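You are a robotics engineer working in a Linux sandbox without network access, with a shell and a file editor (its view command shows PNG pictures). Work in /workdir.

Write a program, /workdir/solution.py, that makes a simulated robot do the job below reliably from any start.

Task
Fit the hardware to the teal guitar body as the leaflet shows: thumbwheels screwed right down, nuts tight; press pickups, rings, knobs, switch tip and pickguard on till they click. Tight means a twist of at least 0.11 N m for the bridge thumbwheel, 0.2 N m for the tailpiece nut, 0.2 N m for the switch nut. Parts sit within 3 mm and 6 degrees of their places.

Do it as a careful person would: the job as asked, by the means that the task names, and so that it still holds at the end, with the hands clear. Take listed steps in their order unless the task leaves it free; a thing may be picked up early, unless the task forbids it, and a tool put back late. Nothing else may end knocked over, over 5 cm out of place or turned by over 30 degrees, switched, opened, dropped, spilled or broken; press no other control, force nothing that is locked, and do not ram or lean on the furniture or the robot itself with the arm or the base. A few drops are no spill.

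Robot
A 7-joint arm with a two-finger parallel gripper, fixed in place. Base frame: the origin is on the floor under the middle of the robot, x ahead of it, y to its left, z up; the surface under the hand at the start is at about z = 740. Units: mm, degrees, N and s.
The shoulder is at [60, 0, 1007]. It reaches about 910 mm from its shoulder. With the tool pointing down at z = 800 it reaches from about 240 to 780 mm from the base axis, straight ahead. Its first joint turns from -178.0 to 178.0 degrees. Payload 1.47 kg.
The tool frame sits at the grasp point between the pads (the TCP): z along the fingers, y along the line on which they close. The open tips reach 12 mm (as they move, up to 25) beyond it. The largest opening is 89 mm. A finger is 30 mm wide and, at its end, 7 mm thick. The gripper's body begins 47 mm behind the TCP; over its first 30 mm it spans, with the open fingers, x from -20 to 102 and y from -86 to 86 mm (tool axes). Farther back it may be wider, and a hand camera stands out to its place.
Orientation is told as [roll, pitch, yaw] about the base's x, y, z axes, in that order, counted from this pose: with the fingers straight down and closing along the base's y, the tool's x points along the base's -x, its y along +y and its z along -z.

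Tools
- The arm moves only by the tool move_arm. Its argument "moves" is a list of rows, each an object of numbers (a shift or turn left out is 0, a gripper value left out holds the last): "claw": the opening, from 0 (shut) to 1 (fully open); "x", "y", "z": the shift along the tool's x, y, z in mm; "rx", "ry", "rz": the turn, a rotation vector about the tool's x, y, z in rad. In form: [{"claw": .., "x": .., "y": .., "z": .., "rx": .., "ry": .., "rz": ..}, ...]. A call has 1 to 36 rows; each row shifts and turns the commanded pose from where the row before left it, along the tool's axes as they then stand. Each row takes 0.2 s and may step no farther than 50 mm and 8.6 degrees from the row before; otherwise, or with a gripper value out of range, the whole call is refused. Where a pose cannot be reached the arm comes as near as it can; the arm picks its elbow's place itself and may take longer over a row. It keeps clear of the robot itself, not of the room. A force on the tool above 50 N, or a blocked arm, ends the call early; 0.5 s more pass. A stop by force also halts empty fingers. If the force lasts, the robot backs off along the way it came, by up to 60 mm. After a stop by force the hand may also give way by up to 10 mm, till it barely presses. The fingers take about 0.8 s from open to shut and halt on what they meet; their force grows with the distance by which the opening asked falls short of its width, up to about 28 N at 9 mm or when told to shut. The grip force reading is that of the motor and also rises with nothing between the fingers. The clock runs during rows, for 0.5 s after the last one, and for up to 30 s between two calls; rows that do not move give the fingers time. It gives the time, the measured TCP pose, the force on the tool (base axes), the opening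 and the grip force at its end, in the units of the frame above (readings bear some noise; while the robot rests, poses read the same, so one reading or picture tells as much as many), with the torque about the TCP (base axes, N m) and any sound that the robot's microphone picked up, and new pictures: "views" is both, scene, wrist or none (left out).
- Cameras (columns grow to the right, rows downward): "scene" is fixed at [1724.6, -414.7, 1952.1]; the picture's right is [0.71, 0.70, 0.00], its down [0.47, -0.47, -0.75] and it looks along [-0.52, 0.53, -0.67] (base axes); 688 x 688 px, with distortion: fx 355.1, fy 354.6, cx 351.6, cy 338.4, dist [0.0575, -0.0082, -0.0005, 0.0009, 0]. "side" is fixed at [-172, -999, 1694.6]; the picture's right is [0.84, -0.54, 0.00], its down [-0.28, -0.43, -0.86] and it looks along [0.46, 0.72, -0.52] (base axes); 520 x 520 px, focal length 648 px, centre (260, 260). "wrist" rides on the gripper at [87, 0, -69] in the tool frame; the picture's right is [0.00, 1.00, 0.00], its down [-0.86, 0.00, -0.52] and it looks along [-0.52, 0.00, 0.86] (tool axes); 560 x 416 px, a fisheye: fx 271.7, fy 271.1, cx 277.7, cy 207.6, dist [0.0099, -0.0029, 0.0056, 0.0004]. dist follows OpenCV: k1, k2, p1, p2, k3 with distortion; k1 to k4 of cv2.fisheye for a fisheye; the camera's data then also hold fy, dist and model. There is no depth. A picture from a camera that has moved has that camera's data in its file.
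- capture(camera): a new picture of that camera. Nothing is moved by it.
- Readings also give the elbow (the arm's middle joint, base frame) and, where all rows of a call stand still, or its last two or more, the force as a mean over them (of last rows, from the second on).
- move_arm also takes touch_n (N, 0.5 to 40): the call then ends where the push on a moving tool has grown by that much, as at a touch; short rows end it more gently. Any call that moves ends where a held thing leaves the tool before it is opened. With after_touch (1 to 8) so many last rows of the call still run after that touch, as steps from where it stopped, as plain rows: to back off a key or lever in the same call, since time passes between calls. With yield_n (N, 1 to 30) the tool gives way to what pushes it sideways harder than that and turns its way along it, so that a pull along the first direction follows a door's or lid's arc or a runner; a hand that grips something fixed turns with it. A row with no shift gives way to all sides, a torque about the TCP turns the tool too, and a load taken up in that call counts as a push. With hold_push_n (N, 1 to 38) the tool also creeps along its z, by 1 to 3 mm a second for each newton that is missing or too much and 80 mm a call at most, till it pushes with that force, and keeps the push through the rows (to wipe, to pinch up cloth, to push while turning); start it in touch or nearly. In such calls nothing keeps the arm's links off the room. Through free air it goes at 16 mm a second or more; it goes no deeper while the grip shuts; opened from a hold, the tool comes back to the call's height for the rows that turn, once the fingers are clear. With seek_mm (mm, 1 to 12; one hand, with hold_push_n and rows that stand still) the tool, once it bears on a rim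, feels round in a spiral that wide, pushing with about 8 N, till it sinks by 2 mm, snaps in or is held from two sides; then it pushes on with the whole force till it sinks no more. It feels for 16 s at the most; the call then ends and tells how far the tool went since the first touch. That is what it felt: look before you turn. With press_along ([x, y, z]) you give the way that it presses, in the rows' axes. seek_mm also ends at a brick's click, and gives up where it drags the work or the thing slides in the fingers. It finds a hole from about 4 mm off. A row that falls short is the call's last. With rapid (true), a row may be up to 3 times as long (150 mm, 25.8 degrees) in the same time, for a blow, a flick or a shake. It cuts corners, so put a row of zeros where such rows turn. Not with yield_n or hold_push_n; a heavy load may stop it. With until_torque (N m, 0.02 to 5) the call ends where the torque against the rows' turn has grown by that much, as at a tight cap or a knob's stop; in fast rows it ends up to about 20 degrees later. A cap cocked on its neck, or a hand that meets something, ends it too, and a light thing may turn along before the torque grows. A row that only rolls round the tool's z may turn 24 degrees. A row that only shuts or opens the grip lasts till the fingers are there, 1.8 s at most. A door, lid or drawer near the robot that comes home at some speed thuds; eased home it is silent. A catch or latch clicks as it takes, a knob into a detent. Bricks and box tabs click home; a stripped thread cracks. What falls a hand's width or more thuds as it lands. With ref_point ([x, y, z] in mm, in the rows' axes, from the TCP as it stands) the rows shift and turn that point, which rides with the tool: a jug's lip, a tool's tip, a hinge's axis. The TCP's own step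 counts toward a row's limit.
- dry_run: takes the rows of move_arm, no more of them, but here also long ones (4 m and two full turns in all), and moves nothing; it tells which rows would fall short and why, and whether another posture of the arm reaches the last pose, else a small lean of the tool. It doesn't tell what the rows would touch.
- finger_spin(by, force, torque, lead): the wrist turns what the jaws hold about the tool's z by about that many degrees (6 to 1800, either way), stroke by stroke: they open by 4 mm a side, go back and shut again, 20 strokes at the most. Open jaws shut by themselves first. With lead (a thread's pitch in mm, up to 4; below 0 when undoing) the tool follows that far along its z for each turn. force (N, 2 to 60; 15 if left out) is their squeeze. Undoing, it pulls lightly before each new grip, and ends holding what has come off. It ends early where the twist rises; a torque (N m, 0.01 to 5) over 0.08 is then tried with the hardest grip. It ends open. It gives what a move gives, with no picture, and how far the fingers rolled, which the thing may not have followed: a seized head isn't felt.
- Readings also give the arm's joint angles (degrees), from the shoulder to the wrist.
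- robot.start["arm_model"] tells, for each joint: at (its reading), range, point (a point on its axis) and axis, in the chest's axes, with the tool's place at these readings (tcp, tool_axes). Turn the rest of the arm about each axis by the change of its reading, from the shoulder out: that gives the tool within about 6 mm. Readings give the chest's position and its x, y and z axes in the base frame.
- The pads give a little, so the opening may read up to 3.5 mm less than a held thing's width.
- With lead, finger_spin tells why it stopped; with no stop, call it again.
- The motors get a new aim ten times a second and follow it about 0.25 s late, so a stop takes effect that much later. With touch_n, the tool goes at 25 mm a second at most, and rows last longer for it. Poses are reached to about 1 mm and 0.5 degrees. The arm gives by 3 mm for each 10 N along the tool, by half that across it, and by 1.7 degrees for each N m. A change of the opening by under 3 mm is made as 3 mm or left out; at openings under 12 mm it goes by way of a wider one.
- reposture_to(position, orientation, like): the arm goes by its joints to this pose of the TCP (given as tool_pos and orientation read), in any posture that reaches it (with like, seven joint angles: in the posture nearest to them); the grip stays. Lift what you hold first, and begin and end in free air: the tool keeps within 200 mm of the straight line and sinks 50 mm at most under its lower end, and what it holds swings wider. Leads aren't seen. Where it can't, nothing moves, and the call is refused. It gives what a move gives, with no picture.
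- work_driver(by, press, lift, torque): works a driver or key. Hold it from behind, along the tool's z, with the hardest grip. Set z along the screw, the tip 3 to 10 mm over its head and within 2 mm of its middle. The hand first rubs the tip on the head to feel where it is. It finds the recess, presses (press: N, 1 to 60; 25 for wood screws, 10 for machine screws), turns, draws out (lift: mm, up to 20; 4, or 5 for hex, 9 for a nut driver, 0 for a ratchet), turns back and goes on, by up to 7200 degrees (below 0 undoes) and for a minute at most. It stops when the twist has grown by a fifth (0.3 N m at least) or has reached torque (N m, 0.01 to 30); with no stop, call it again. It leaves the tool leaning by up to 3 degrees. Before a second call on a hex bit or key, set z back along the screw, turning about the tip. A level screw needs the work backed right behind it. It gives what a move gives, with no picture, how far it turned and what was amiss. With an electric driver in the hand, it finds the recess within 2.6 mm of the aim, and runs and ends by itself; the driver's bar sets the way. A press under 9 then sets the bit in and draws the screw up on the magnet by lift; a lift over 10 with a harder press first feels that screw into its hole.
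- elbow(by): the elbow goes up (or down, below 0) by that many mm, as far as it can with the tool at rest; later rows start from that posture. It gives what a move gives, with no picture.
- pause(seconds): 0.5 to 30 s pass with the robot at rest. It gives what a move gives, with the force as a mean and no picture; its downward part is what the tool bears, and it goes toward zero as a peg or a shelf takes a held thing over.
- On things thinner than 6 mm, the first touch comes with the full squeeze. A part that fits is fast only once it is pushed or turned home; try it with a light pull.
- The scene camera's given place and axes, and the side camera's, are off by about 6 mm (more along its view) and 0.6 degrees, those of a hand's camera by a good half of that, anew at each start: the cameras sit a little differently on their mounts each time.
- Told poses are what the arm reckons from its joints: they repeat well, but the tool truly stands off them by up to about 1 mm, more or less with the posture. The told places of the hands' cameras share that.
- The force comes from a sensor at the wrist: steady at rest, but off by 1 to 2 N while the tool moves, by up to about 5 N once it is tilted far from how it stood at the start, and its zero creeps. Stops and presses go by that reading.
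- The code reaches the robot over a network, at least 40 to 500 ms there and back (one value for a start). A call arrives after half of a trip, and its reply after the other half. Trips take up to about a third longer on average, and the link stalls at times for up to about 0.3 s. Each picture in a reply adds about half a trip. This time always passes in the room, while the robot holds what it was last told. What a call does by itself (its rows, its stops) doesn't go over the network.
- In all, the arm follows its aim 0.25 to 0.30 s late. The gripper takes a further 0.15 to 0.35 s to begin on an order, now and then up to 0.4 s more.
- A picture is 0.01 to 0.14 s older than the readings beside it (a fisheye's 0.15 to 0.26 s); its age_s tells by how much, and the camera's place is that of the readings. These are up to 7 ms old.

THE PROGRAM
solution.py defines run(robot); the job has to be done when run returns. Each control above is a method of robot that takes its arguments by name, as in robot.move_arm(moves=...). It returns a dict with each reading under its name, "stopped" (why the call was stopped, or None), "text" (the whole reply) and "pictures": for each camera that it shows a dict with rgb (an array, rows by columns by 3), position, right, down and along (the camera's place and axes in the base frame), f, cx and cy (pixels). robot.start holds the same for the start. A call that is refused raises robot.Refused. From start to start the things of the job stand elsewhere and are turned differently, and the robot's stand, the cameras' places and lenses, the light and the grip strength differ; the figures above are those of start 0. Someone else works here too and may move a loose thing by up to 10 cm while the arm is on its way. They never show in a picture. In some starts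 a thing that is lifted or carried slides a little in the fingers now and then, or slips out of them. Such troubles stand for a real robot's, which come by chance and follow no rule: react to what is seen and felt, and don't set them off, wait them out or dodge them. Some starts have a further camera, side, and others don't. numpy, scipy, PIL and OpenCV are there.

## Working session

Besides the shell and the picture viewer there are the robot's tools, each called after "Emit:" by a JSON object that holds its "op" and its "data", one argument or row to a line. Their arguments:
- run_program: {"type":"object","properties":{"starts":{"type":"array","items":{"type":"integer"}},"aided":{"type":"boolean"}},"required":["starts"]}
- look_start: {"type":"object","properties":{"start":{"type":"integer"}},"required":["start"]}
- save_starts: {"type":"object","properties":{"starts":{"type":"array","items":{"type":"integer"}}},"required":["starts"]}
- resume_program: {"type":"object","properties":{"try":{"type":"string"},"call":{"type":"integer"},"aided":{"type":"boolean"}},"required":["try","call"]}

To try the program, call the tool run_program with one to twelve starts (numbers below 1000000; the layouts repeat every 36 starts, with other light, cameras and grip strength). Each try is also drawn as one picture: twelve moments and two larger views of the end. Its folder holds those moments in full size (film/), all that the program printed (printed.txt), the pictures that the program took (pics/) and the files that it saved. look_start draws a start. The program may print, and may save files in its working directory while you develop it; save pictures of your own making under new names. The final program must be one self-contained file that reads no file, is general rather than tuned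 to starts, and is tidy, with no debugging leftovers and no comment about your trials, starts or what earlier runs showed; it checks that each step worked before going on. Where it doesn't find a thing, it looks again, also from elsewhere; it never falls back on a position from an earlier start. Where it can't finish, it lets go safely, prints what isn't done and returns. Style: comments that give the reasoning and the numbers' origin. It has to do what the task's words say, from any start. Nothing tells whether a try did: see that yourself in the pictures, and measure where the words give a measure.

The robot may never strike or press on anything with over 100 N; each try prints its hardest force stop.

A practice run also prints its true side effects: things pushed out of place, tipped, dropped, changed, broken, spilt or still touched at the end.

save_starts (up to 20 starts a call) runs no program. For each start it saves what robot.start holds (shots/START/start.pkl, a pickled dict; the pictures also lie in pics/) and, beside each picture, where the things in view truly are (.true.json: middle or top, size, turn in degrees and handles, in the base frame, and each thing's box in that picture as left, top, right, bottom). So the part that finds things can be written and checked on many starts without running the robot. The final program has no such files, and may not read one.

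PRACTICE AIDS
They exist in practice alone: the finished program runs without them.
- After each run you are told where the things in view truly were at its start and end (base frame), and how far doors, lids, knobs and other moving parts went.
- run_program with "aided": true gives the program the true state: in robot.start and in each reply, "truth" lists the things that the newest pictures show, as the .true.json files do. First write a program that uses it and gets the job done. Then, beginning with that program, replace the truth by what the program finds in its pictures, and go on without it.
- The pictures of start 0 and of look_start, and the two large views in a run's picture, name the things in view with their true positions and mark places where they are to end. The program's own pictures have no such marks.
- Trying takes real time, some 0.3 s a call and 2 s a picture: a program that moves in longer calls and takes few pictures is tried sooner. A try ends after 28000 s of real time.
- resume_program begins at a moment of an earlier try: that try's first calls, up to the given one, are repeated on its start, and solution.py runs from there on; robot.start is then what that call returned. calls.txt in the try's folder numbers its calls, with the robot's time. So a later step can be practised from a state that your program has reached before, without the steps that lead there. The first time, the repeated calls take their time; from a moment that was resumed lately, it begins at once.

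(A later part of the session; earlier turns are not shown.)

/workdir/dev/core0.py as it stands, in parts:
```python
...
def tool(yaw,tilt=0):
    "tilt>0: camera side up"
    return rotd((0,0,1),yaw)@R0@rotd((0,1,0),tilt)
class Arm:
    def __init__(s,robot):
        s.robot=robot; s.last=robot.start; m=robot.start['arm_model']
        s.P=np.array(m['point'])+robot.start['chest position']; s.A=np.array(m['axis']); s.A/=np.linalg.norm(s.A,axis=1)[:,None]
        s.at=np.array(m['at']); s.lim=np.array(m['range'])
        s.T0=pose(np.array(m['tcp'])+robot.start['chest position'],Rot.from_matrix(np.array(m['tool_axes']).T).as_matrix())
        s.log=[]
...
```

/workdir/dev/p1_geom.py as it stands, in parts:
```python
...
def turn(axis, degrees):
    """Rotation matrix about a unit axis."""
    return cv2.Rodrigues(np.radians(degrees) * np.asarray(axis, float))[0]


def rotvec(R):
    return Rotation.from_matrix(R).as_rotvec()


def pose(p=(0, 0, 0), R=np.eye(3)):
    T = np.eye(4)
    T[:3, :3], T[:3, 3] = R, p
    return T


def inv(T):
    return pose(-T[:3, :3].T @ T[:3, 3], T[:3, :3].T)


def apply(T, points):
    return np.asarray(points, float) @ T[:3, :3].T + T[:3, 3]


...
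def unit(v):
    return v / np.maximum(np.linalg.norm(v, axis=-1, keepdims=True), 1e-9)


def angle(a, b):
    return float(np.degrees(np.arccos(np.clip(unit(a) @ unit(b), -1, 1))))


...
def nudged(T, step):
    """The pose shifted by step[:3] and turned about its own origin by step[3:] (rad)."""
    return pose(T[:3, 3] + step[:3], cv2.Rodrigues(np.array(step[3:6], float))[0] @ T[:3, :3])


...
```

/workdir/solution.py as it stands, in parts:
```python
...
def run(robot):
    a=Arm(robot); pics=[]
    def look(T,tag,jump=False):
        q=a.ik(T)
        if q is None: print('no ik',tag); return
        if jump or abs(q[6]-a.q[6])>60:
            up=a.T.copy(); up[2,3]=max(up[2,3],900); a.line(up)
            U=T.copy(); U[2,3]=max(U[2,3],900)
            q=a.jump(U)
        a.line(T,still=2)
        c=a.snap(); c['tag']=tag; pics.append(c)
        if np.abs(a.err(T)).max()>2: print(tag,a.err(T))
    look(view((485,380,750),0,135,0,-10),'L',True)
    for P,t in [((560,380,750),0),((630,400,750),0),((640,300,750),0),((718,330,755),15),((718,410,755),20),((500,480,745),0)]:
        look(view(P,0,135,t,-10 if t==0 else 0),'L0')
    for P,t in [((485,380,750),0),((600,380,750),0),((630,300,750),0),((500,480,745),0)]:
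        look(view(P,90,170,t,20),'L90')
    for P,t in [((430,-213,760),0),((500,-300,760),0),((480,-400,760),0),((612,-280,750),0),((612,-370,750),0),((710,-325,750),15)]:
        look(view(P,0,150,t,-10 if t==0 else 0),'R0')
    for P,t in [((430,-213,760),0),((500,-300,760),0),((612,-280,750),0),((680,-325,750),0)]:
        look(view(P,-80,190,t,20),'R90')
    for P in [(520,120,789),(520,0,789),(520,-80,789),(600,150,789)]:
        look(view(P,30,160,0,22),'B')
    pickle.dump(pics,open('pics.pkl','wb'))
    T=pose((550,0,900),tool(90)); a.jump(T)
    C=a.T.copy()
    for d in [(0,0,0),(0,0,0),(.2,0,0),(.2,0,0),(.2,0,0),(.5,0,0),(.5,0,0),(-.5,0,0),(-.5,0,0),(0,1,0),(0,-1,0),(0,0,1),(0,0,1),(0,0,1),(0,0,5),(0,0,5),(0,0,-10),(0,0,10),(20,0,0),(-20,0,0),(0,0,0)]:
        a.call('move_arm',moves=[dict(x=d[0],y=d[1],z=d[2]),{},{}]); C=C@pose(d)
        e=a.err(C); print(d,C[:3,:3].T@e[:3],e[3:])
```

```bash
cd /workdir && cat > dev/p2_shape.py <<'E'
from p1_geom import *


def ring_of(radius, z, at=(0, 0), n=32):
    a = np.arange(n) * 2 * np.pi / n
    return np.c_[at[0] + radius * np.cos(a), at[1] + radius * np.sin(a), np.full(n, z)]


def rect(w, l, z, at=(0, 0), cut=0.0):
    """Corners of a w by l rectangle at height z; `cut` chamfers them."""
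    a, b = w / 2, l / 2
    half = [(a, cut - b), (a, b - cut), (a - cut, b), (cut - a, b)] if cut else [(a, -b), (a, b)]
    xy = np.r_[half, -np.array(half)] + at
    return np.c_[xy, np.full(len(xy), z)]


def block(w, l, z0, z1, at=(0, 0), cut=0.0):
    return np.r_[rect(w, l, z0, at, cut), rect(w, l, z1, at, cut)]


def rod(diameter, z0, z1, at=(0, 0)):
    return np.r_[ring_of(diameter / 2, z0, at), ring_of(diameter / 2, z1, at)]


class Solid:
    """A convex piece, kept as its corners, face planes and edges."""

    def __init__(self, corners):
        hull = ConvexHull(corners)
        self.corners = corners[hull.vertices]
        self.planes = np.unique(hull.equations.round(5), axis=0)
        self.middle = (corners.min(0) + corners.max(0)) / 2
        self.radius = np.linalg.norm(corners - self.middle, axis=1).max()
        self.edges = []
        normals = hull.equations[:, :3]
        for i, (face, neighbours) in enumerate(zip(hull.simplices, hull.neighbors)):
            for k, j in enumerate(neighbours):
                if j > i and normals[i] @ normals[j] < 0.9999:
                    a, b = corners[np.delete(face, k)]
                    self.edges.append((a, b, normals[i], normals[j]))

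    def depth(self, points):
        """How far points lie inside (below 0: about that far outside)."""
        return -(points @ self.planes[:, :3].T + self.planes[:, 3]).max(-1)

    def hides(self, points, eye, margin=-0.15):
        """Whether the piece, grown by `margin`, lies between the points and the eye."""
        rays = eye - points
        t = np.clip(((self.middle - points) * rays).sum(1) / (rays * rays).sum(1), 0, 1)
        near = np.linalg.norm(points + t[:, None] * rays - self.middle, axis=1) < self.radius + 2 * abs(margin)
        height = points[near] @ self.planes[:, :3].T + self.planes[:, 3] - margin
        rate = rays[near] @ self.planes[:, :3].T
        cross = -height / np.where(np.abs(rate) < 1e-9, 1e-9, rate)
        enter = np.where(rate < -1e-9, cross, 0).max(1)
        leave = np.where(rate < -1e-9, 1, cross).min(1)
        near[near] = np.maximum(enter, 0) < np.minimum(leave, 1)
        return near


class Shape:
    """A rigid thing: convex pieces, and outlines drawn on its faces (holes, dots, rims)."""

    def __init__(self, pieces=(), marks=(), step=2.0):
        self.solids = [Solid(np.asarray(p, float)) for p in pieces]
        edges = [e + (e[2] @ e[3] < 0.85,) for s in self.solids for e in s.edges]
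        for line, normal in marks:
            edges += [(a, b, normal, normal, True) for a, b in zip(line, np.roll(line, -1, 0))]
        rows = []
        for a, b, n1, n2, sharp in edges:
            length = np.linalg.norm(b - a)
            count = max(1, round(length / step))
            for k in range(count):
                rows.append(np.r_[a + (b - a) * (k + 0.5) / count, (b - a) / count, n1, n2, sharp])
        rows = np.array(rows)
        self.points, self.spans, self.side1, self.side2 = np.split(rows[:, :12], 4, axis=1)
        self.sharp = rows[:, 12] > 0

    def hides(self, points, eye, margin=-0.15):
        hidden = np.zeros(len(points), bool)
        for solid in self.solids:
            hidden |= solid.hides(points, eye, margin)
        return hidden

    def seen_from(self, eye):
        """Indices of the edge samples that show: creases, marks and the silhouette."""
        rays = unit(eye - self.points)
        f1, f2 = (rays * self.side1).sum(1), (rays * self.side2).sum(1)
        index = np.flatnonzero(np.where(self.sharp, np.maximum(f1, f2) > 0.1, f1 * f2 < 0))
        return index[~self.hides(self.points[index], eye)]
E
cat > dev/p3_pic.py <<'E'
from p2_shape import *

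# The wrist camera on the tool, as the robot tells it: 31.14 degrees in from the tool's z.
MOUNT = pose((86.66, 0, -69.38), turn(Y, -31.14) @ np.c_[Y, -X, Z])


class Eye:
    """Where the wrist camera truly sits on the tool."""

    def __init__(self):
        self.mount = MOUNT.copy()


class Picture:
    def __init__(self, data, width, eye):
        told = pose(data["position"], Rotation.from_matrix(np.c_[data["right"], data["down"], data["along"]]).as_matrix())
        self.tool = told @ inv(MOUNT)
        self.eye, self.width, self.rgb = eye, width, data["rgb"]
        self.focal = np.array([data["f"], data["fy"]])
        self.centre = np.array([data["cx"], data["cy"]])
        self.dist = data["dist"]
        self.soft = cv2.GaussianBlur(np.sqrt(self.rgb.astype(np.float32) + 6), (0, 0), 0.6)

    @property
    def camera(self):
        return self.tool @ self.eye.mount

    def project(self, points):
        q = apply(inv(self.camera), points)
        r = np.maximum(np.hypot(q[..., 0], q[..., 1]), 1e-9)
        t = np.arctan2(r, q[..., 2])
        k, t2 = self.dist, t * t
        bent = t * (1 + t2 * (k[0] + t2 * (k[1] + t2 * (k[2] + t2 * k[3]))))
        return self.centre + self.focal * q[..., :2] * (bent / r)[..., None]

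    def rays(self, pixels):
        xy = (np.asarray(pixels, float) - self.centre) / self.focal
        bent = np.maximum(np.hypot(xy[..., 0], xy[..., 1]), 1e-9)
        t, k = bent, self.dist
        for _ in range(6):
            t2 = t * t
            t = bent / (1 + t2 * (k[0] + t2 * (k[1] + t2 * (k[2] + t2 * k[3]))))
        return np.concatenate([xy * (np.sin(t) / bent)[..., None], np.cos(t)[..., None]], -1) @ self.camera[:3, :3].T

    def sample(self, image, pixels):
        flat = pixels.reshape(-1, 2).astype(np.float32)
        count = len(flat)
        flat = np.resize(flat, (count // 1024 + 1, 1024, 2))
        out = cv2.remap(image, flat, None, cv2.INTER_LINEAR, borderMode=cv2.BORDER_REPLICATE)
        return out.reshape((-1,) + image.shape[2:])[:count].reshape(pixels.shape[:-1] + image.shape[2:])

    def clear(self, points, pixels):
        """Whether points lie in the frame and are not behind the hand."""
        u, v = pixels[..., 0], pixels[..., 1]
        ok = (u > 6) & (u < 553) & (v > 6) & (v < 362) & (np.hypot(u - 278, v - 208) < 285)
        ok &= ~((v > 245) & (np.abs(u - 278) > 85))
        return ok


def edge_terms(pic, shape, T, reach, others=()):
    """Looks for each visible model edge along its normal, up to `reach` px away."""
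    eye = pic.camera[:3, 3]
    index = shape.seen_from(apply(inv(T), eye))
    points, spans = apply(T, shape.points[index]), shape.spans[index] @ T[:3, :3].T
    pixels = pic.project(points)
    keep = pic.clear(points, pixels)
    for other, where in others:
        keep[keep] = ~other.hides(apply(inv(where), points[keep]), apply(inv(where), eye))
    points, spans, pixels, index = points[keep], spans[keep], pixels[keep], index[keep]
    if len(points) == 0:
        return None
    slope = (pic.project(points[:, None] + 0.1 * np.eye(3)) - pixels[:, None]) / 0.1
    along = np.einsum("ni,nij->nj", spans, slope)
    length = np.linalg.norm(along, axis=1)
    normal = unit(along)[:, ::-1] * (1, -1)
    offsets = np.arange(-reach - 1.5, reach + 1.51, 0.5)
    smear = unit(along) * np.clip(length, 2, 6)[:, None]
    grid = (pixels[:, None, None] + offsets[None, :, None, None] * normal[:, None, None]
            + np.array([-0.4, 0, 0.4])[None, None, :, None] * smear[:, None, None])
    profile = pic.sample(pic.soft, grid).mean(2)
    step = profile[:, 3:] - profile[:, :-3]
    strength = np.linalg.norm(step, axis=2) / 1.5
    offsets = offsets[:-3] + 0.75
    mid = strength[:, 1:-1]
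    peak = (mid >= strength[:, :-2]) & (mid > strength[:, 2:])
    merit = peak * mid / (mid + 1.0) * np.exp(-0.5 * (offsets[1:-1] / (0.7 * reach)) ** 2)
    best = merit.argmax(1) + 1
    rows = np.arange(len(best))
    a, b, c = (strength[rows, best + k] for k in (-1, 0, 1))
    miss = offsets[best] + 0.25 * np.clip((a - c) / np.minimum(a - 2 * b + c, -1e-6), -2, 2)
    found = (merit.max(1) > 0) * b * b / (b * b + 0.35 ** 2)
    return dict(points=points, pull=np.einsum("nij,nj->ni", slope, normal), miss=miss, found=found,
                size=np.minimum(length, 5) / 3, pixels=pixels, normal=normal, index=index)


def fit(pics, shape, T, reaches=(6, 4, 3, 2, 2), sigma=(20, 20, 20, 20, 20, 20), others=(), eye=None, prior=None):
    """Gauss-Newton fit of a pose to the edges in the pictures."""
    prior = T if prior is None else prior
    stiff = 1 / (np.array(sigma, float) * np.r_[1, 1, 1, np.radians([1, 1, 1])]) ** 2
    for reach in reaches:
        rows, miss, weight, size = [], [], [], []
        for pic in pics:
            e = edge_terms(pic, shape, T, reach, others)
            if e is None:
                continue
            row = np.c_[e["pull"], np.cross(e["points"] - T[:3, 3], e["pull"])]
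            if eye:
                R = pic.tool[:3, :3]
                row = np.c_[row, -e["pull"] @ R, -np.cross(e["points"] - pic.camera[:3, 3], e["pull"]) @ R]
            rows.append(row), miss.append(e["miss"]), weight.append(e["found"]), size.append(e["size"])
        if not rows:
            return T, 0.0
        J, miss, weight, size = (np.concatenate(a) for a in (rows, miss, weight, size))
        hold = np.r_[stiff, [1 / 4.0 ** 2] * 3, [1 / np.radians(0.5) ** 2] * 3][:J.shape[1]]
        back = np.r_[prior[:3, 3] - T[:3, 3], rotvec(prior[:3, :3] @ T[:3, :3].T)]
        if eye:
            back = np.r_[back, MOUNT[:3, 3] - eye.mount[:3, 3], rotvec(MOUNT[:3, :3] @ eye.mount[:3, :3].T)]
        step = np.zeros(J.shape[1])
        for scale in (0.6, 0.45, 0.3, 0.3):
            w = weight * size / (1 + ((miss - J @ step) / (scale * reach)) ** 2) ** 2
            step = np.linalg.solve((J.T * w) @ J + np.diag(hold), (J.T * w) @ miss + hold * back)
        T = nudged(T, step[:6])
        if eye:
            eye.mount = nudged(eye.mount, step[6:])
    quality = (weight * size * np.exp(-0.5 * ((miss - J @ step) / 0.8) ** 2)).sum() / size.sum()
    return T, quality
E
cat > dev/dbg.py <<'E'
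import pickle, numpy as np, cv2
from p3_pic import *
np.set_printoptions(precision=2,suppress=True,linewidth=170)
def load(run,eye=None,name='pics.pkl'):
    eye=eye or Eye(); out=[]
    for c in pickle.load(open(f'/workdir/runs/{run}/{name}','rb')):
        p=Picture(c,c['width'],eye); p.tag=c.get('tag'); p.data=c; out.append(p)
    return out,eye
def lift(im): return np.clip((im/255.)**0.6*270,0,255).astype('uint8')
def draw(pic,items,centre=None,r=None,out=460,text='',dots=True):
    if centre is None: centre=items[0][1][:3,3]
    u,v=pic.project(np.array(centre,float)); 
    if r is None: r=1.15*max(np.abs(pic.project(apply(T,s.points))-(u,v)).max() for s,T in items[:1])+4
    k=out/(2*r); M=np.array([[1/k,0,u-r],[0,1/k,v-r]])
    im=lift(cv2.warpAffine(pic.rgb,M,(out,out),flags=cv2.INTER_CUBIC|cv2.WARP_INVERSE_MAP))
    for s,T in items:
        e=edge_terms(pic,s,T,2)
        if e is None or not dots: continue
        for p,m,f in zip(e['pixels'],e['miss'],e['found']):
            col=(0,255,0) if abs(m)<.8 and f>.5 else (255,0,0)
            q=(p-(u-r,v-r))*k; cv2.circle(im,(int(q[0]*8),int(q[1]*8)),8,col,-1,cv2.LINE_AA,3)
    cv2.putText(im,str(text),(4,16),0,.55,(255,255,0),1,cv2.LINE_AA)
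    return im
def sheet(ims,cols=4,name='/workdir/v/a.png'):
    ims=list(ims)
    while len(ims)%cols: ims.append(ims[0]*0)
    cv2.imwrite(name,np.vstack([np.hstack(ims[i:i+cols]) for i in range(0,len(ims),cols)])[...,::-1])
def plane(pic,T,u0,u1,v0,v1,res,grid=10):
    "picture on the xy plane of T; x right, y up"
    xs=np.arange(u0,u1,res); ys=np.arange(v1,v0,-res)
    P=apply(T,np.stack(np.broadcast_arrays(xs[None,:],ys[:,None],0.),-1))
    im=lift(cv2.remap(pic.rgb,pic.project(P).astype(np.float32),None,cv2.INTER_CUBIC))
    if grid:
        for x in np.arange(np.ceil(u0/grid)*grid,u1,grid):
            for y in np.arange(np.ceil(v0/grid)*grid,v1,grid):
                cv2.circle(im,(int(round((x-u0)/res)),int(round((v1-y)/res))),2 if x==0 or y==0 else 1,(0,255,255) if x==0 or y==0 else (255,0,0),-1)
    return im
def show(T): 
    return np.r_[T[:3,3],Rotation.from_matrix(T[:3,:3]).as_euler('xyz',degrees=True)]
E
cat > /tmp/s.py <<'E'
import sys; sys.path.insert(0,'dev')
from dbg import *
pics,eye=load('005_start8')
# body frame: base-aligned, origin on centre line, top face, at bridge cavity - 25
cav=[rect(70,39,0,(0,25)),rect(70,19,0,(0,-31.5)),rect(70,39,0,(0,-88))]
body=Shape(marks=[(c,Z) for c in cav])
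T=pose((614,25,789))
T,q=fit(pics,body,T,reaches=(12,10,8,6,4,3,2,2,2),sigma=(50,50,.01,.01,.01,10),eye=eye)
print(show(T),q,show(inv(MOUNT)@eye.mount),eye.mount[:3,3])
T,q=fit(pics,body,T,reaches=(2,2,2),sigma=(50,50,5,1,1,10),eye=eye)
print(show(T),q,show(inv(MOUNT)@eye.mount),eye.mount[:3,3])
for c in cav:
    for i in range(4):
        a,b=c[i],c[(i+1)%4]; s=Shape(marks=[(np.array([a,b]),Z)])
        U,q=fit(pics,s,T,reaches=(3,2,2),sigma=(2,2,.001,.001,.001,.001)); print(((a+b)/2+(inv(T)@U)[:3,3])[:2],round(q,2),end=' ')
    print()
sheet([draw(pics[i],[(body,T)],r=170,centre=apply(T,(0,-20,0))) for i in (1,2,5,6,9,10,12,13)])
pickle.dump((T,eye.mount),open('/tmp/cal8.pkl','wb'))
E
python3 /tmp/s.py
```

```text
[612.77  25.48 789.    -0.    -0.    -0.09] 0.7525831749561488 [-2.54  1.24  0.6  -0.03  0.38  0.01] [ 85.29  -2.54 -69.51]
[612.75  25.51 789.07  -0.32  -0.13  -0.03] 0.7542574030323936 [-2.67  1.28  0.39 -0.06  0.43  0.03] [ 85.36  -2.67 -69.7 ]
[36.07 25.03] 0.88 [-0.06 44.92] 0.89 [-35.08  24.99] 0.89 [0.12 5.71] 0.91 
[ 35.87 -31.51] 0.91 [  0.36 -22.01] 0.9 [-35.03 -31.57] 0.88 [  0.21 -41.14] 0.89 
[ 35.83 -88.15] 0.88 [  0.36 -68.76] 0.8 [-35.05 -88.16] 0.88 [   0.17 -107.78] 0.75 
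```

View /workdir/v/a.png

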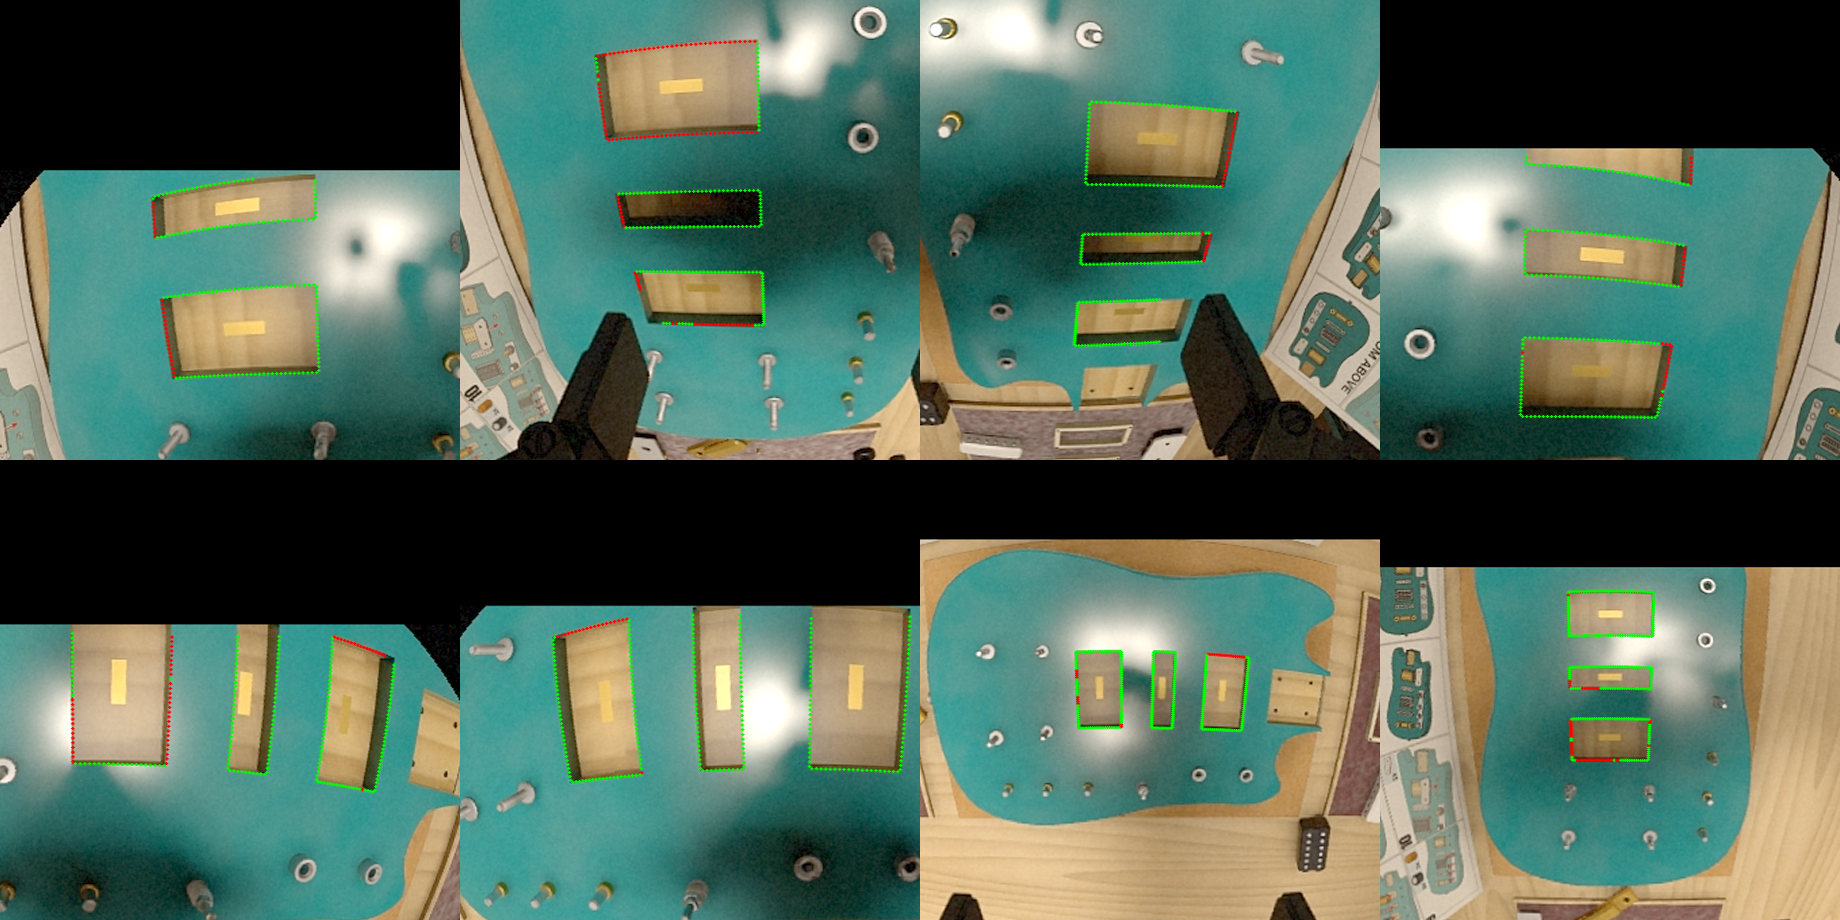

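```bash
cd /workdir && cat > /tmp/s.py <<'E'
import sys; sys.path.insert(0,'dev')
from dbg import *
pics,eye=load('005_start8')
cav=[rect(71,39,0,(0,25)),rect(71,19,0,(0,-32)),rect(71,39,0,(0,-89))]
body=Shape(marks=[(c,Z) for c in cav])
T,eye.mount=pickle.load(open('/tmp/cal8.pkl','rb'))
T,q=fit(pics,body,T,reaches=(3,2,2,2,2),sigma=(50,50,5,1,1,10),eye=eye)
print(show(T),q,show(inv(MOUNT)@eye.mount),eye.mount[:3,3])
for c in cav:
    for i in range(4):
        a,b=c[i],c[(i+1)%4]; s=Shape(marks=[(np.array([a,b]),Z)])
        U,q=fit(pics,s,T,reaches=(3,2,2),sigma=(2,2,.001,.001,.001,.001)); print(((a+b)/2+(inv(T)@U)[:3,3])[:2],round(q,2),end=' ')
    print()
pickle.dump((T,eye.mount),open('/tmp/cal8.pkl','wb'))
ims=[]
for at in [(-37,75),(-41,125),(-96,80),(-96,-15),(-81,-68)]:
    P=apply(T,at+(10,))
    c=[(np.linalg.norm(p.camera[:3,3]-P),angle(p.camera[:3,3]-P,Z),i) for i,p in enumerate(pics) if p.clear(P,p.project(P))]
    c=sorted([x for x in c if x[0]<215],key=lambda x:x[1])
    for d,a,i in (c[0],c[len(c)//2],c[-1]):
        # view on a vertical plane facing the camera, 
        v=pics[i].camera[:3,3]-P; zc=unit(v); xc=unit(np.cross(Z,zc)); F=pose(apply(T,at+(0,)),np.c_[xc,np.cross(zc,xc),zc])
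        im=plane(pics[i],F,-18,18,-12,24,36/370,5); cv2.putText(im,f'{at} {i} {a:.0f}deg',(4,16),0,.55,(255,255,0),1); ims.append(im[:370,:370])
sheet([ims[3*j+i] for i in range(3) for j in range(5)],5)
E
python3 /tmp/s.py
```

```text
[613.23  25.93 789.4    0.05  -0.03  -0.03] 0.8943132349644275 [-2.23  1.81  0.08  0.04  0.33 -0.05] [ 85.07  -2.23 -70.25]
[35.64 25.  ] 0.89 [-0.01 44.54] 0.93 [-35.57  25.  ] 0.89 [0.01 5.33] 0.92 
[ 35.57 -32.  ] 0.91 [  0.02 -22.41] 0.92 [-35.54 -31.99] 0.89 [ -0.01 -41.59] 0.93 
[ 35.6  -88.99] 0.9 [  0.04 -69.33] 0.92 [-35.59 -88.99] 0.9 [   0.   -108.53] 0.85 
```

View /workdir/v/a.png

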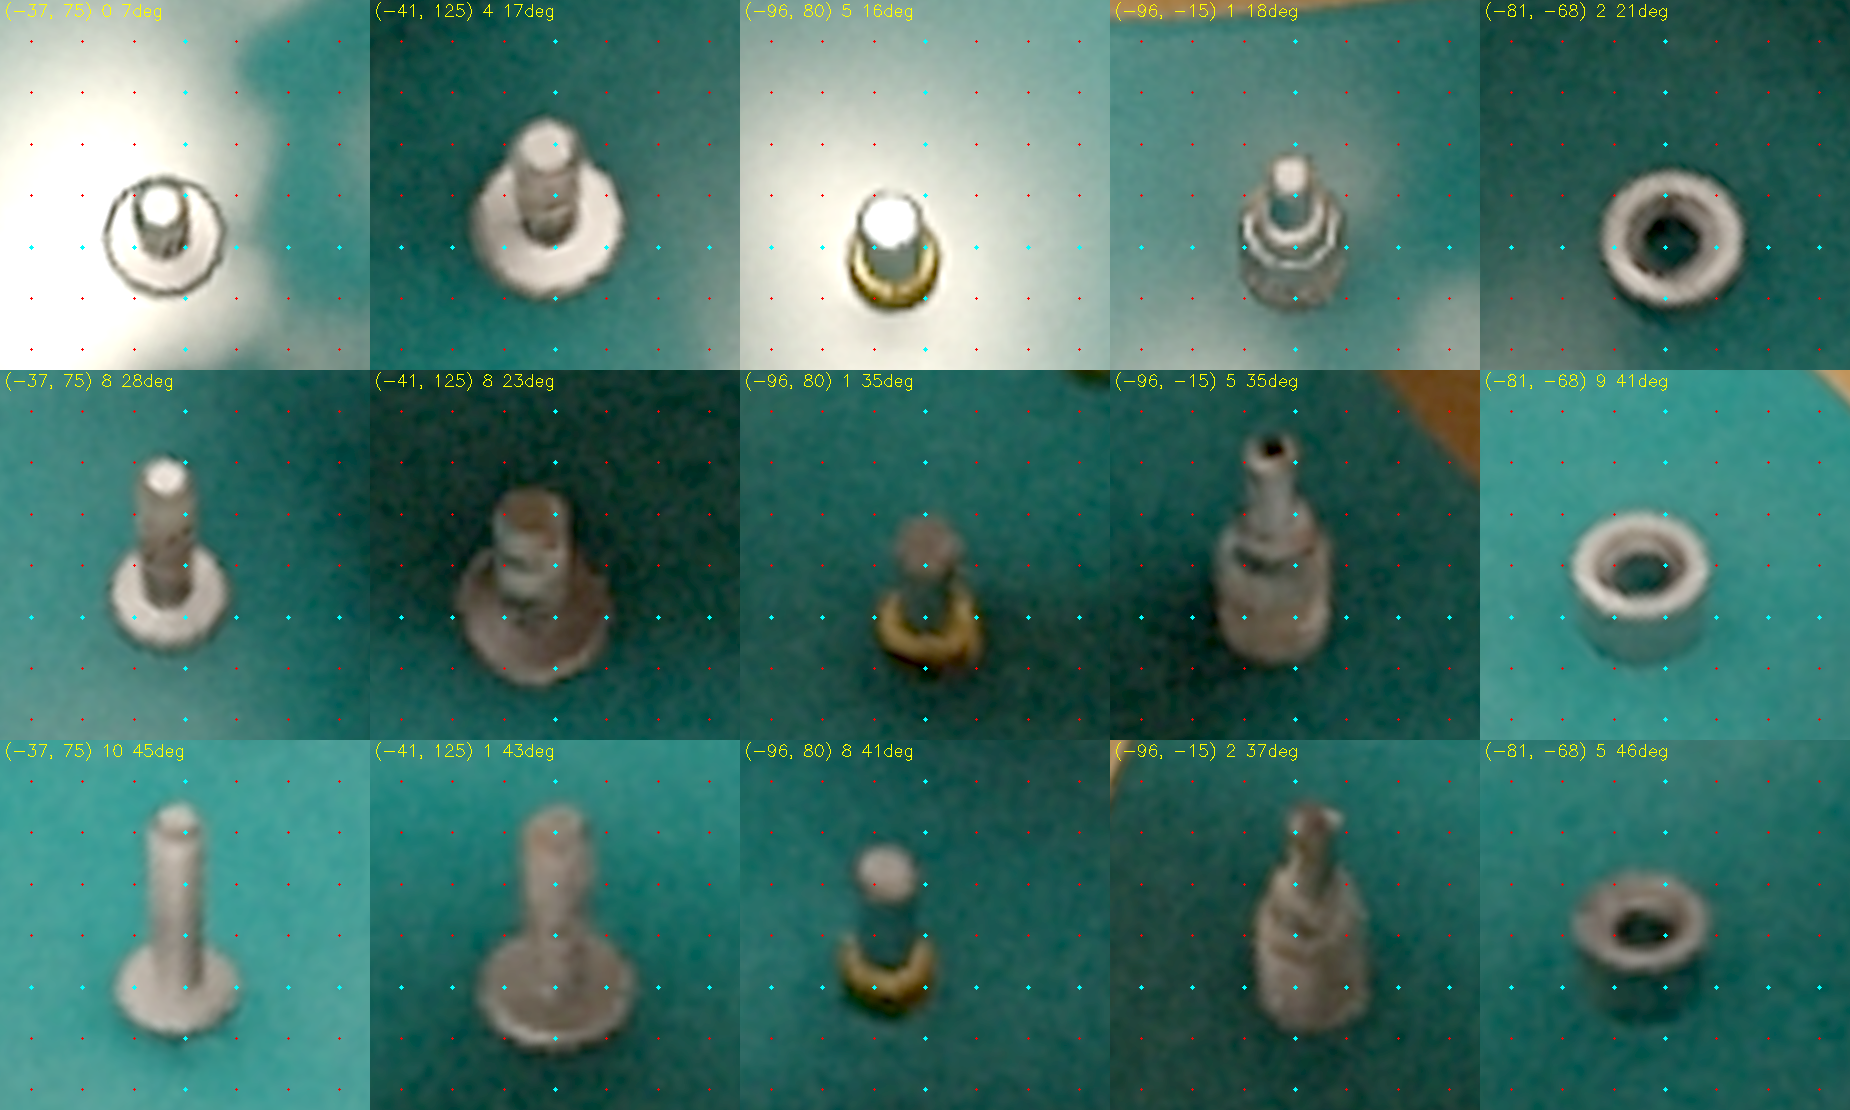

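```bash
cd /workdir && cat >> dev/dbg.py <<'E'
from scipy.spatial import cKDTree
def fitdims(builder,par,insts,reaches=(3,3,2,2,1.5,1.5),fixed=(),sig=1.5,verbose=True):
    "insts: list of [pics,T,sigma6]; poses are updated in place"
    par=dict(par); names=[k for k in par if k not in fixed]; p0=np.array([par[k] for k in names],float); n=len(names)
    for reach in reaches:
        s=builder(**par); D=[]
        for k in names:
            s2=builder(**{**par,k:par[k]+0.013}); nn=cKDTree(s2.points).query(s.points)[1]
            d=(s2.points[nn]-s.points)/0.013; d[np.linalg.norm(d,axis=1)>6]=0; D.append(d)
        D=np.array(D); rows=[];miss=[];w0=[]; hold=[np.full(n,1/sig**2)]
        for j,(pics,T,sg) in enumerate(insts):
            hold.append(1/(np.array(sg,float)*np.r_[1,1,1,np.radians([1,1,1])])**2)
            for pic in pics:
                e=edge_terms(pic,s,T,reach)
                if e is None: continue
                r=np.zeros((len(e['miss']),n+6*len(insts)))
                r[:,:n]=np.einsum('kni,ni->nk',D[:,e['index']],e['pull']@T[:3,:3])
                r[:,n+6*j:n+6*j+6]=np.c_[e['pull'],np.cross(e['points']-T[:3,3],e['pull'])]
                rows.append(r);miss.append(e['miss']);w0.append(e['found']*e['size'])
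        J,miss,w0=map(np.concatenate,(rows,miss,w0)); hold=np.concatenate(hold); step=np.zeros(J.shape[1])
        back=np.zeros(J.shape[1]); back[:n]=p0-[par[k] for k in names]
        for sc in (.6,.5,.4,.4):
            w=w0/(1+((miss-J@step)/(sc*reach))**2)**2
            H=(J.T*w)@J+np.diag(hold); step=np.linalg.solve(H,(J.T*w)@miss+hold*back)
        for i,k in enumerate(names): par[k]+=step[i]
        for j,it in enumerate(insts): it[1]=nudged(it[1],step[n+6*j:n+6*j+6])
    sd=np.sqrt(np.diag(np.linalg.inv(H)))[:n]
    if verbose: print(' '.join(f'{k}={par[k]:.2f}({e:.2f})' for k,e in zip(names,sd)),'q=%.2f'%((w0*np.exp(-.5*(miss/.8)**2)).sum()/w0.sum()))
    return par
E
cat > /tmp/s.py <<'E'
import sys; sys.path.insert(0,'dev')
from dbg import *
pics,eye=load('005_start8')
T,eye.mount=pickle.load(open('/tmp/cal8.pkl','rb'))
F=[1e-3]*6
def post(x,y,D,h,d,H): return Shape([rod(D,0,h,(x,y)),rod(d,h,H,(x,y))])
for x,y,D,d,h,H in [(-37,75,11.5,5,1,22),(37,75,11.5,5,1,22),(-41,125,14.5,6,1,22),(41,125,14.5,6,1,22),(-96,120,9,6,3,16),(-96,79,9,6,3,16),(-96,38,9,6,3,16)]:
    fitdims(post,dict(x=x,y=y,D=D,h=h,d=d,H=H),[[pics[:12],T,F]],reaches=(4,3,3,2,2,2,1.5))
def sw(x,y,D,h,d,H,d2,h2): return Shape([rod(D,0,h,(x,y)),rod(d2,h,h2,(x,y)),rod(d,h2,H,(x,y))])
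fitdims(sw,dict(x=-96,y=-16,D=10,h=10,d=4.5,H=23,d2=7,h2=13),[[pics[:12],T,F]],reaches=(4,3,3,2,2,2,1.5))
def so(x,y,D,h,d): return Shape([rod(D,0,h,(x,y))],[(ring_of(d/2,h,(x,y)),Z)])
for y in (-68,-117): fitdims(so,dict(x=-81,y=y,D=13,h=6,d=8.5),[[pics[:12],T,F]],reaches=(4,3,3,2,2,2,1.5))
def neck(w,y): return Shape(marks=[(np.array([(w/2,-175,0),(w/2,y,0),(-w/2,y,0),(-w/2,-175,0)]),Z)])
fitdims(neck,dict(w=53,y=-133),[[pics[:12],T,F]])
def pad(w,l,z): return Shape(marks=[(rect(w,l,z,(0,y)),Z) for y in (25,-32,-89)])
fitdims(pad,dict(w=21,l=6.5,z=-16),[[pics[:12],T,F]],reaches=(6,4,3,2,2),sig=5)
def scr(x,y1,y2,d,z): return Shape(marks=[(ring_of(d/2,z,(s*x,y),12),Z) for y in (y1,y2) for s in (1,-1)])
fitdims(scr,dict(x=16,y1=-146,y2=-181,d=4,z=-15),[[pics[:14],T,F]],reaches=(6,4,3,2,2),sig=5)
# outline
im=plane(pics[12],T,-150,150,-205,200,.25,0).astype(float)
m=((im[...,1]-im[...,0])>8).astype('uint8'); m=ndimage.binary_fill_holes(cv2.morphologyEx(m,cv2.MORPH_CLOSE,np.ones((5,5)))).astype('uint8')
c=max(cv2.findContours(m,0,1)[0],key=len); c=cv2.approxPolyDP(c,5,True)[:,0]*.25*(1,-1)+(-150,200); print(len(c),c.round().astype(int).tolist())
E
python3 /tmp/s.py
```

```text
x=-36.99(0.07) y=72.86(0.08) D=10.32(0.15) h=3.07(0.31) d=5.06(0.14) H=21.99(0.36) q=0.72
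x=37.11(0.10) y=72.85(0.08) D=10.58(0.17) h=2.79(0.29) d=4.94(0.17) H=22.27(0.43) q=0.70
x=-41.04(0.07) y=123.10(0.09) D=13.82(0.15) h=2.66(0.27) d=5.77(0.16) H=22.65(0.34) q=0.73
x=41.35(0.12) y=122.92(0.08) D=13.83(0.17) h=2.17(0.30) d=5.98(0.20) H=21.93(0.50) q=0.74
x=-94.13(0.12) y=117.15(0.11) D=8.48(0.23) h=4.84(0.28) d=5.69(0.19) H=17.22(0.26) q=0.76
x=-94.17(0.10) y=77.12(0.09) D=8.41(0.19) h=4.99(0.27) d=5.54(0.17) H=17.42(0.25) q=0.75
x=-94.21(0.11) y=36.99(0.11) D=8.27(0.21) h=5.34(0.29) d=5.02(0.19) H=17.85(0.32) q=0.76
x=-94.79(0.09) y=-15.18(0.08) D=9.05(0.17) h=11.27(0.27) d=3.75(0.22) H=23.37(0.45) d2=6.42(0.21) h2=15.20(0.29) q=0.68
x=-79.04(0.08) y=-69.00(0.07) D=12.64(0.11) h=8.38(0.14) d=8.48(0.18) q=0.88
x=-79.14(0.08) y=-116.96(0.07) D=12.62(0.11) h=8.18(0.16) d=8.62(0.18) q=0.86
w=52.99(0.10) y=-132.88(0.05) q=0.89
w=20.01(0.14) l=6.02(0.08) z=-11.27(0.09) q=0.90
x=16.01(0.09) y1=-145.98(0.13) y2=-181.00(0.16) d=4.19(0.13) z=-11.69(0.24) q=0.92
54 [[-104, 167], [-117, 157], [-128, 140], [-136, 116], [-140, 90], [-138, 60], [-133, 31], [-117, -28], [-113, -80], [-115, -124], [-113, -136], [-107, -150], [-98, -160], [-91, -159], [-68, -148], [-59, -149], [-46, -153], [-38, -164], [-30, -193], [-27, -194], [-25, -189], [-24, -134], [24, -132], [27, -136], [26, -188], [28, -194], [31, -193], [42, -170], [47, -164], [54, -162], [61, -163], [68, -166], [88, -190], [93, -191], [99, -189], [106, -183], [111, -172], [117, -137], [115, -114], [104, -66], [102, -46], [102, -23], [123, 49], [130, 87], [128, 116], [123, 134], [116, 147], [107, 159], [92, 170], [60, 182], [33, 188], [6, 189], [-52, 185], [-81, 178]]
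```

```bash
cd /workdir && cat > /tmp/s.py <<'E'
import sys; sys.path.insert(0,'dev')
from dbg import *
pics,eye=load('006_start8')
T,eye.mount=pickle.load(open('/tmp/cal8.pkl','rb'))
def v(i,p,yaw,w,h,res=.145):
    im=plane(pics[i],pose(p,turn(Z,yaw)),-w,w,-h,h,res,5); o=np.zeros((440,950,3),'uint8'); im=im[:440,:950]; o[:im.shape[0],:im.shape[1]]=im; cv2.putText(o,str((i,p)),(4,16),0,.55,(255,255,0),1); return o
sheet([v(2,(625,282,764),38,65,25),v(5,(625,282,756),38,65,25),v(2,(633,405,759),90,55,25),v(2,(718,365,759),90,95,30,.2),
 v(12,(715,-325,759),90,65,30),v(16,(715,-325,759),90,65,30),v(11,(612,-280,756),0,50,30),v(10,(478,-403,774),14,50,30)],2)
E
python3 /tmp/s.py
```

```text
(no output)
```

View /workdir/v/a.png

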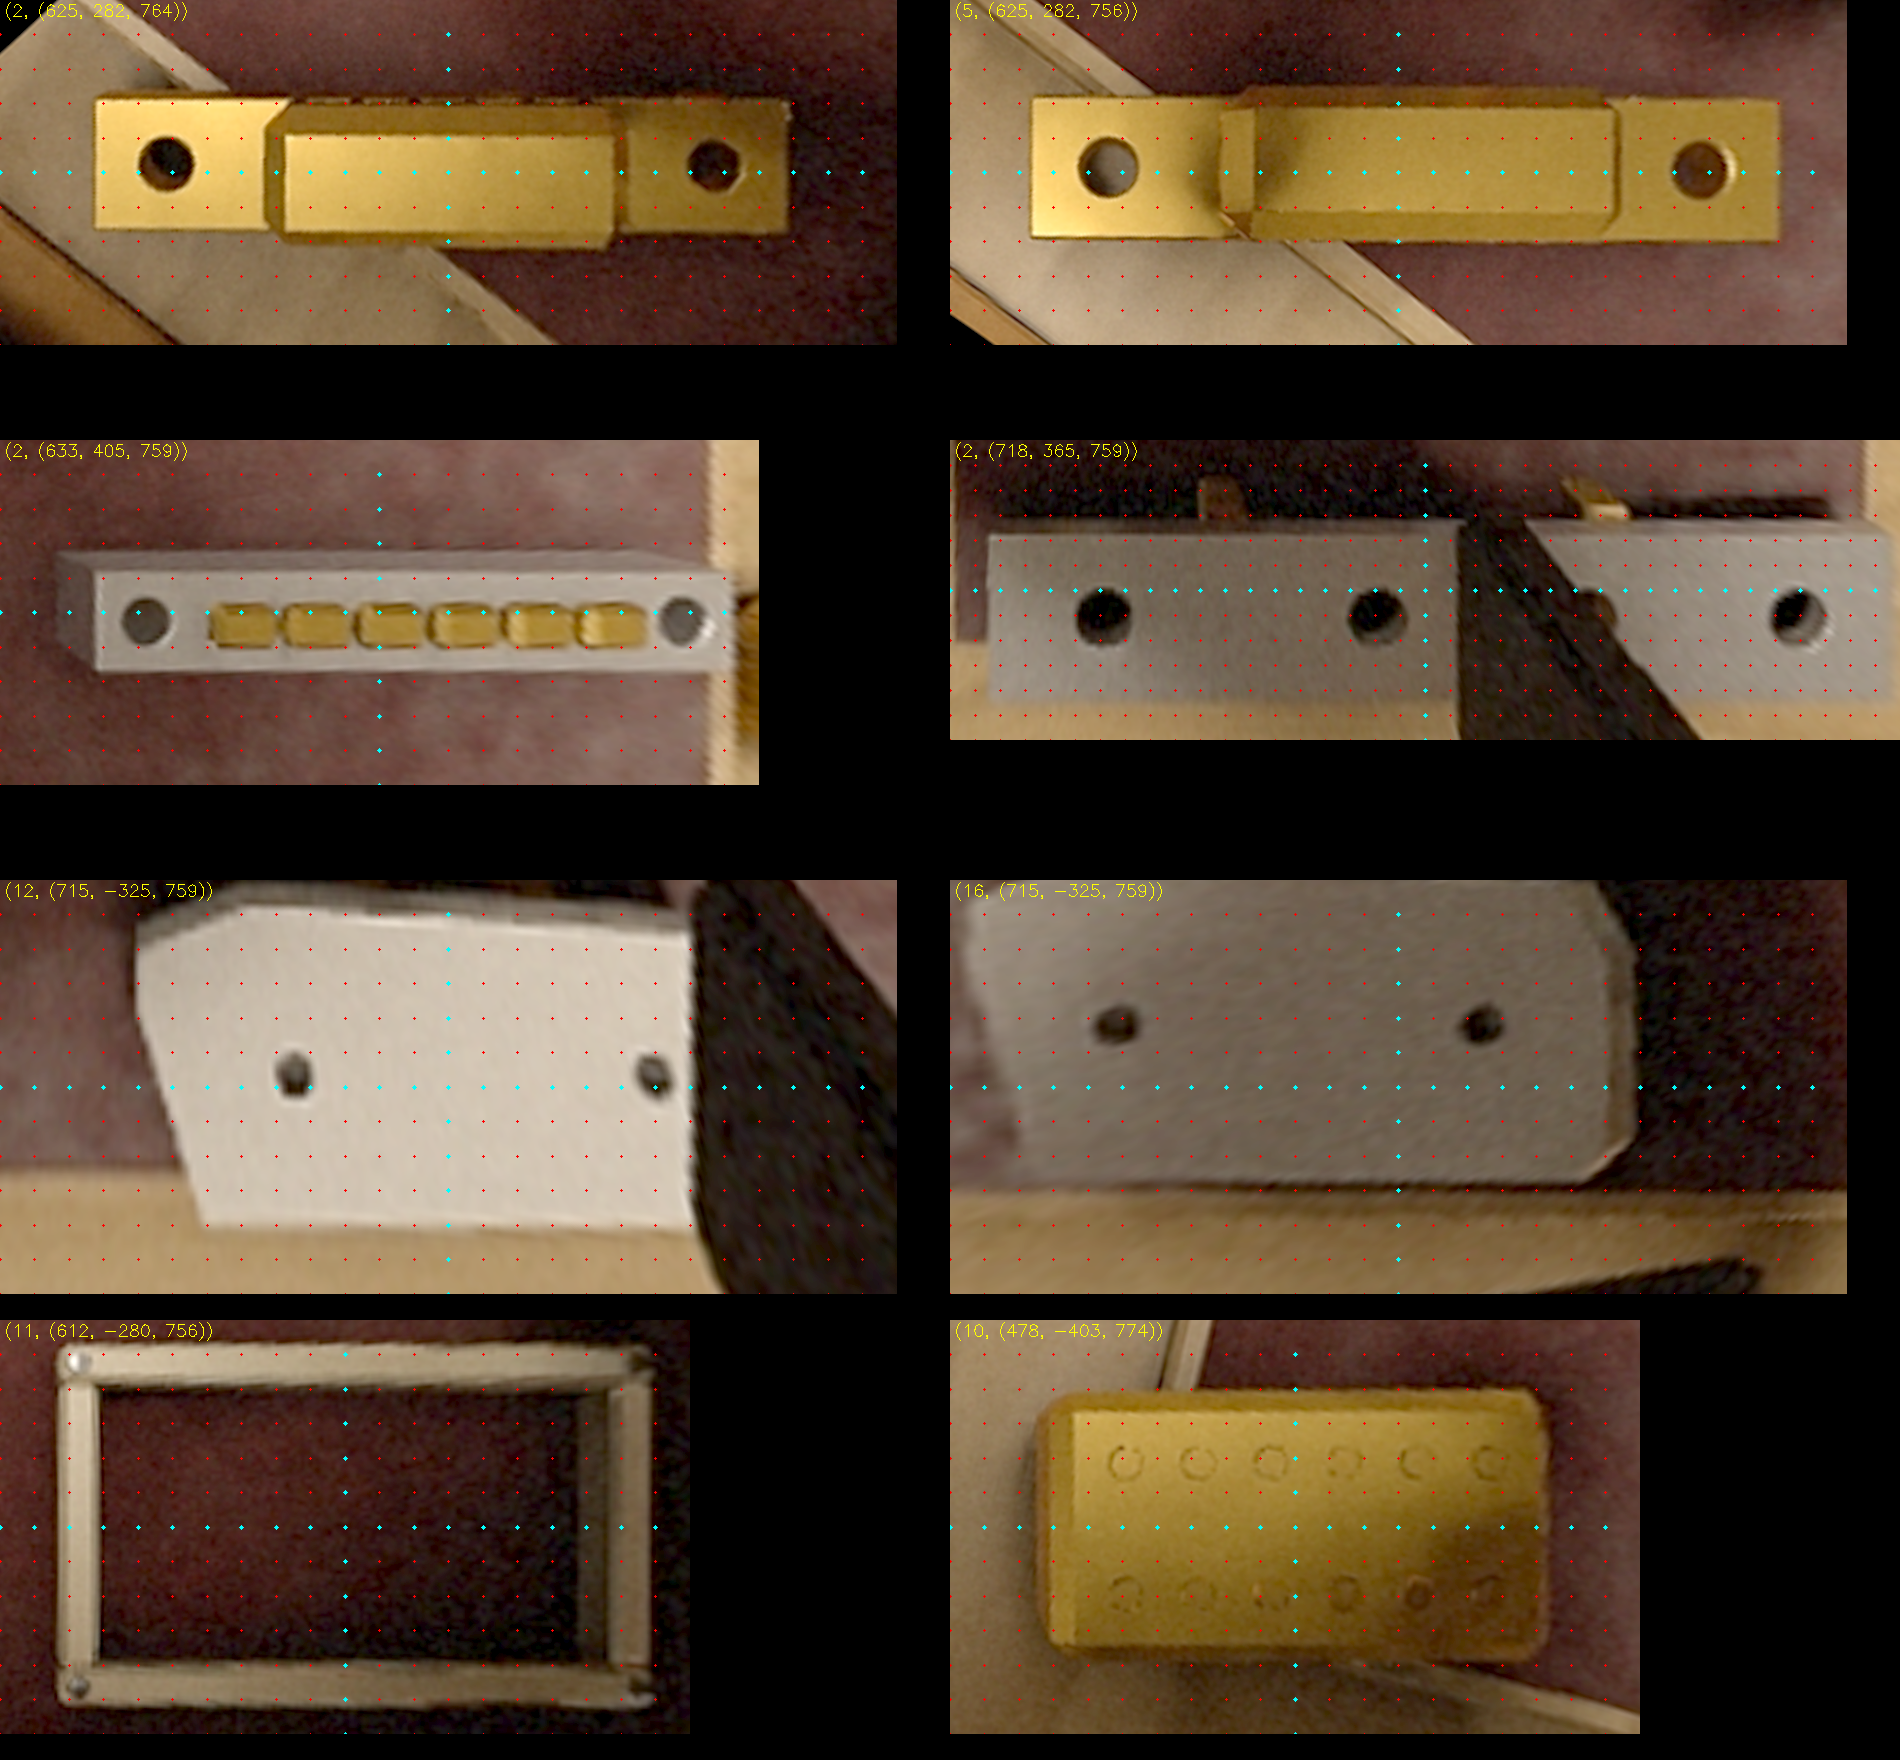

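```bash
cd /workdir && cat > /tmp/s.py <<'E'
import sys; sys.path.insert(0,'dev')
from dbg import *
pics,eye=load('006_start8')
T,eye.mount=pickle.load(open('/tmp/cal8.pkl','rb'))
F=[5,5,5,.01,.01,3]
def ring(L,W,l,w): return Shape(marks=[(rect(L,W,0),Z),(rect(l,w,0),Z)])
I=[[[pics[i] for i in (9,11,12,15,16)],pose((612,-280,759)),F]]
fitdims(ring,dict(L=83,W=51,l=71,w=39),I,reaches=(6,4,3,3,2,2,2),sig=3); print(show(I[0][1]))
def disc(D,d): return Shape(marks=[(ring_of(D/2,0),Z),(ring_of(d/2,0),Z)])
for p,D,d,ii in [((485,365,757),22,5,(0,1,3,4,7)),((485,427,757),22,5,(0,1,3,4,7)),((591,365,762),25,6,(0,1,2,5,7)),((538,365,767),22,16,(0,1,3,7))]:
    I=[[[pics[i] for i in ii],pose(p),F]]
    fitdims(disc,dict(D=D,d=d),I,reaches=(8,6,4,3,3,2,2,2),sig=3); print(show(I[0][1]))
E
python3 /tmp/s.py
```

```text
L=82.28(0.10) W=50.36(0.08) l=71.15(0.11) w=39.40(0.09) q=0.91
[ 611.12 -279.95  761.74    0.     -0.     -0.07]
D=21.47(0.09) d=5.12(0.18) q=0.83
[484.43 364.87 761.62  -0.     0.    -0.  ]
D=22.06(0.10) d=5.28(0.21) q=0.80
[484.41 426.83 761.33   0.     0.     0.  ]
D=25.04(0.11) d=6.24(0.22) q=0.78
[590.56 364.7  766.15   0.    -0.     0.  ]
D=19.48(0.11) d=14.15(0.09) q=0.81
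[537.89 364.71 771.23   0.     0.    -0.  ]
```

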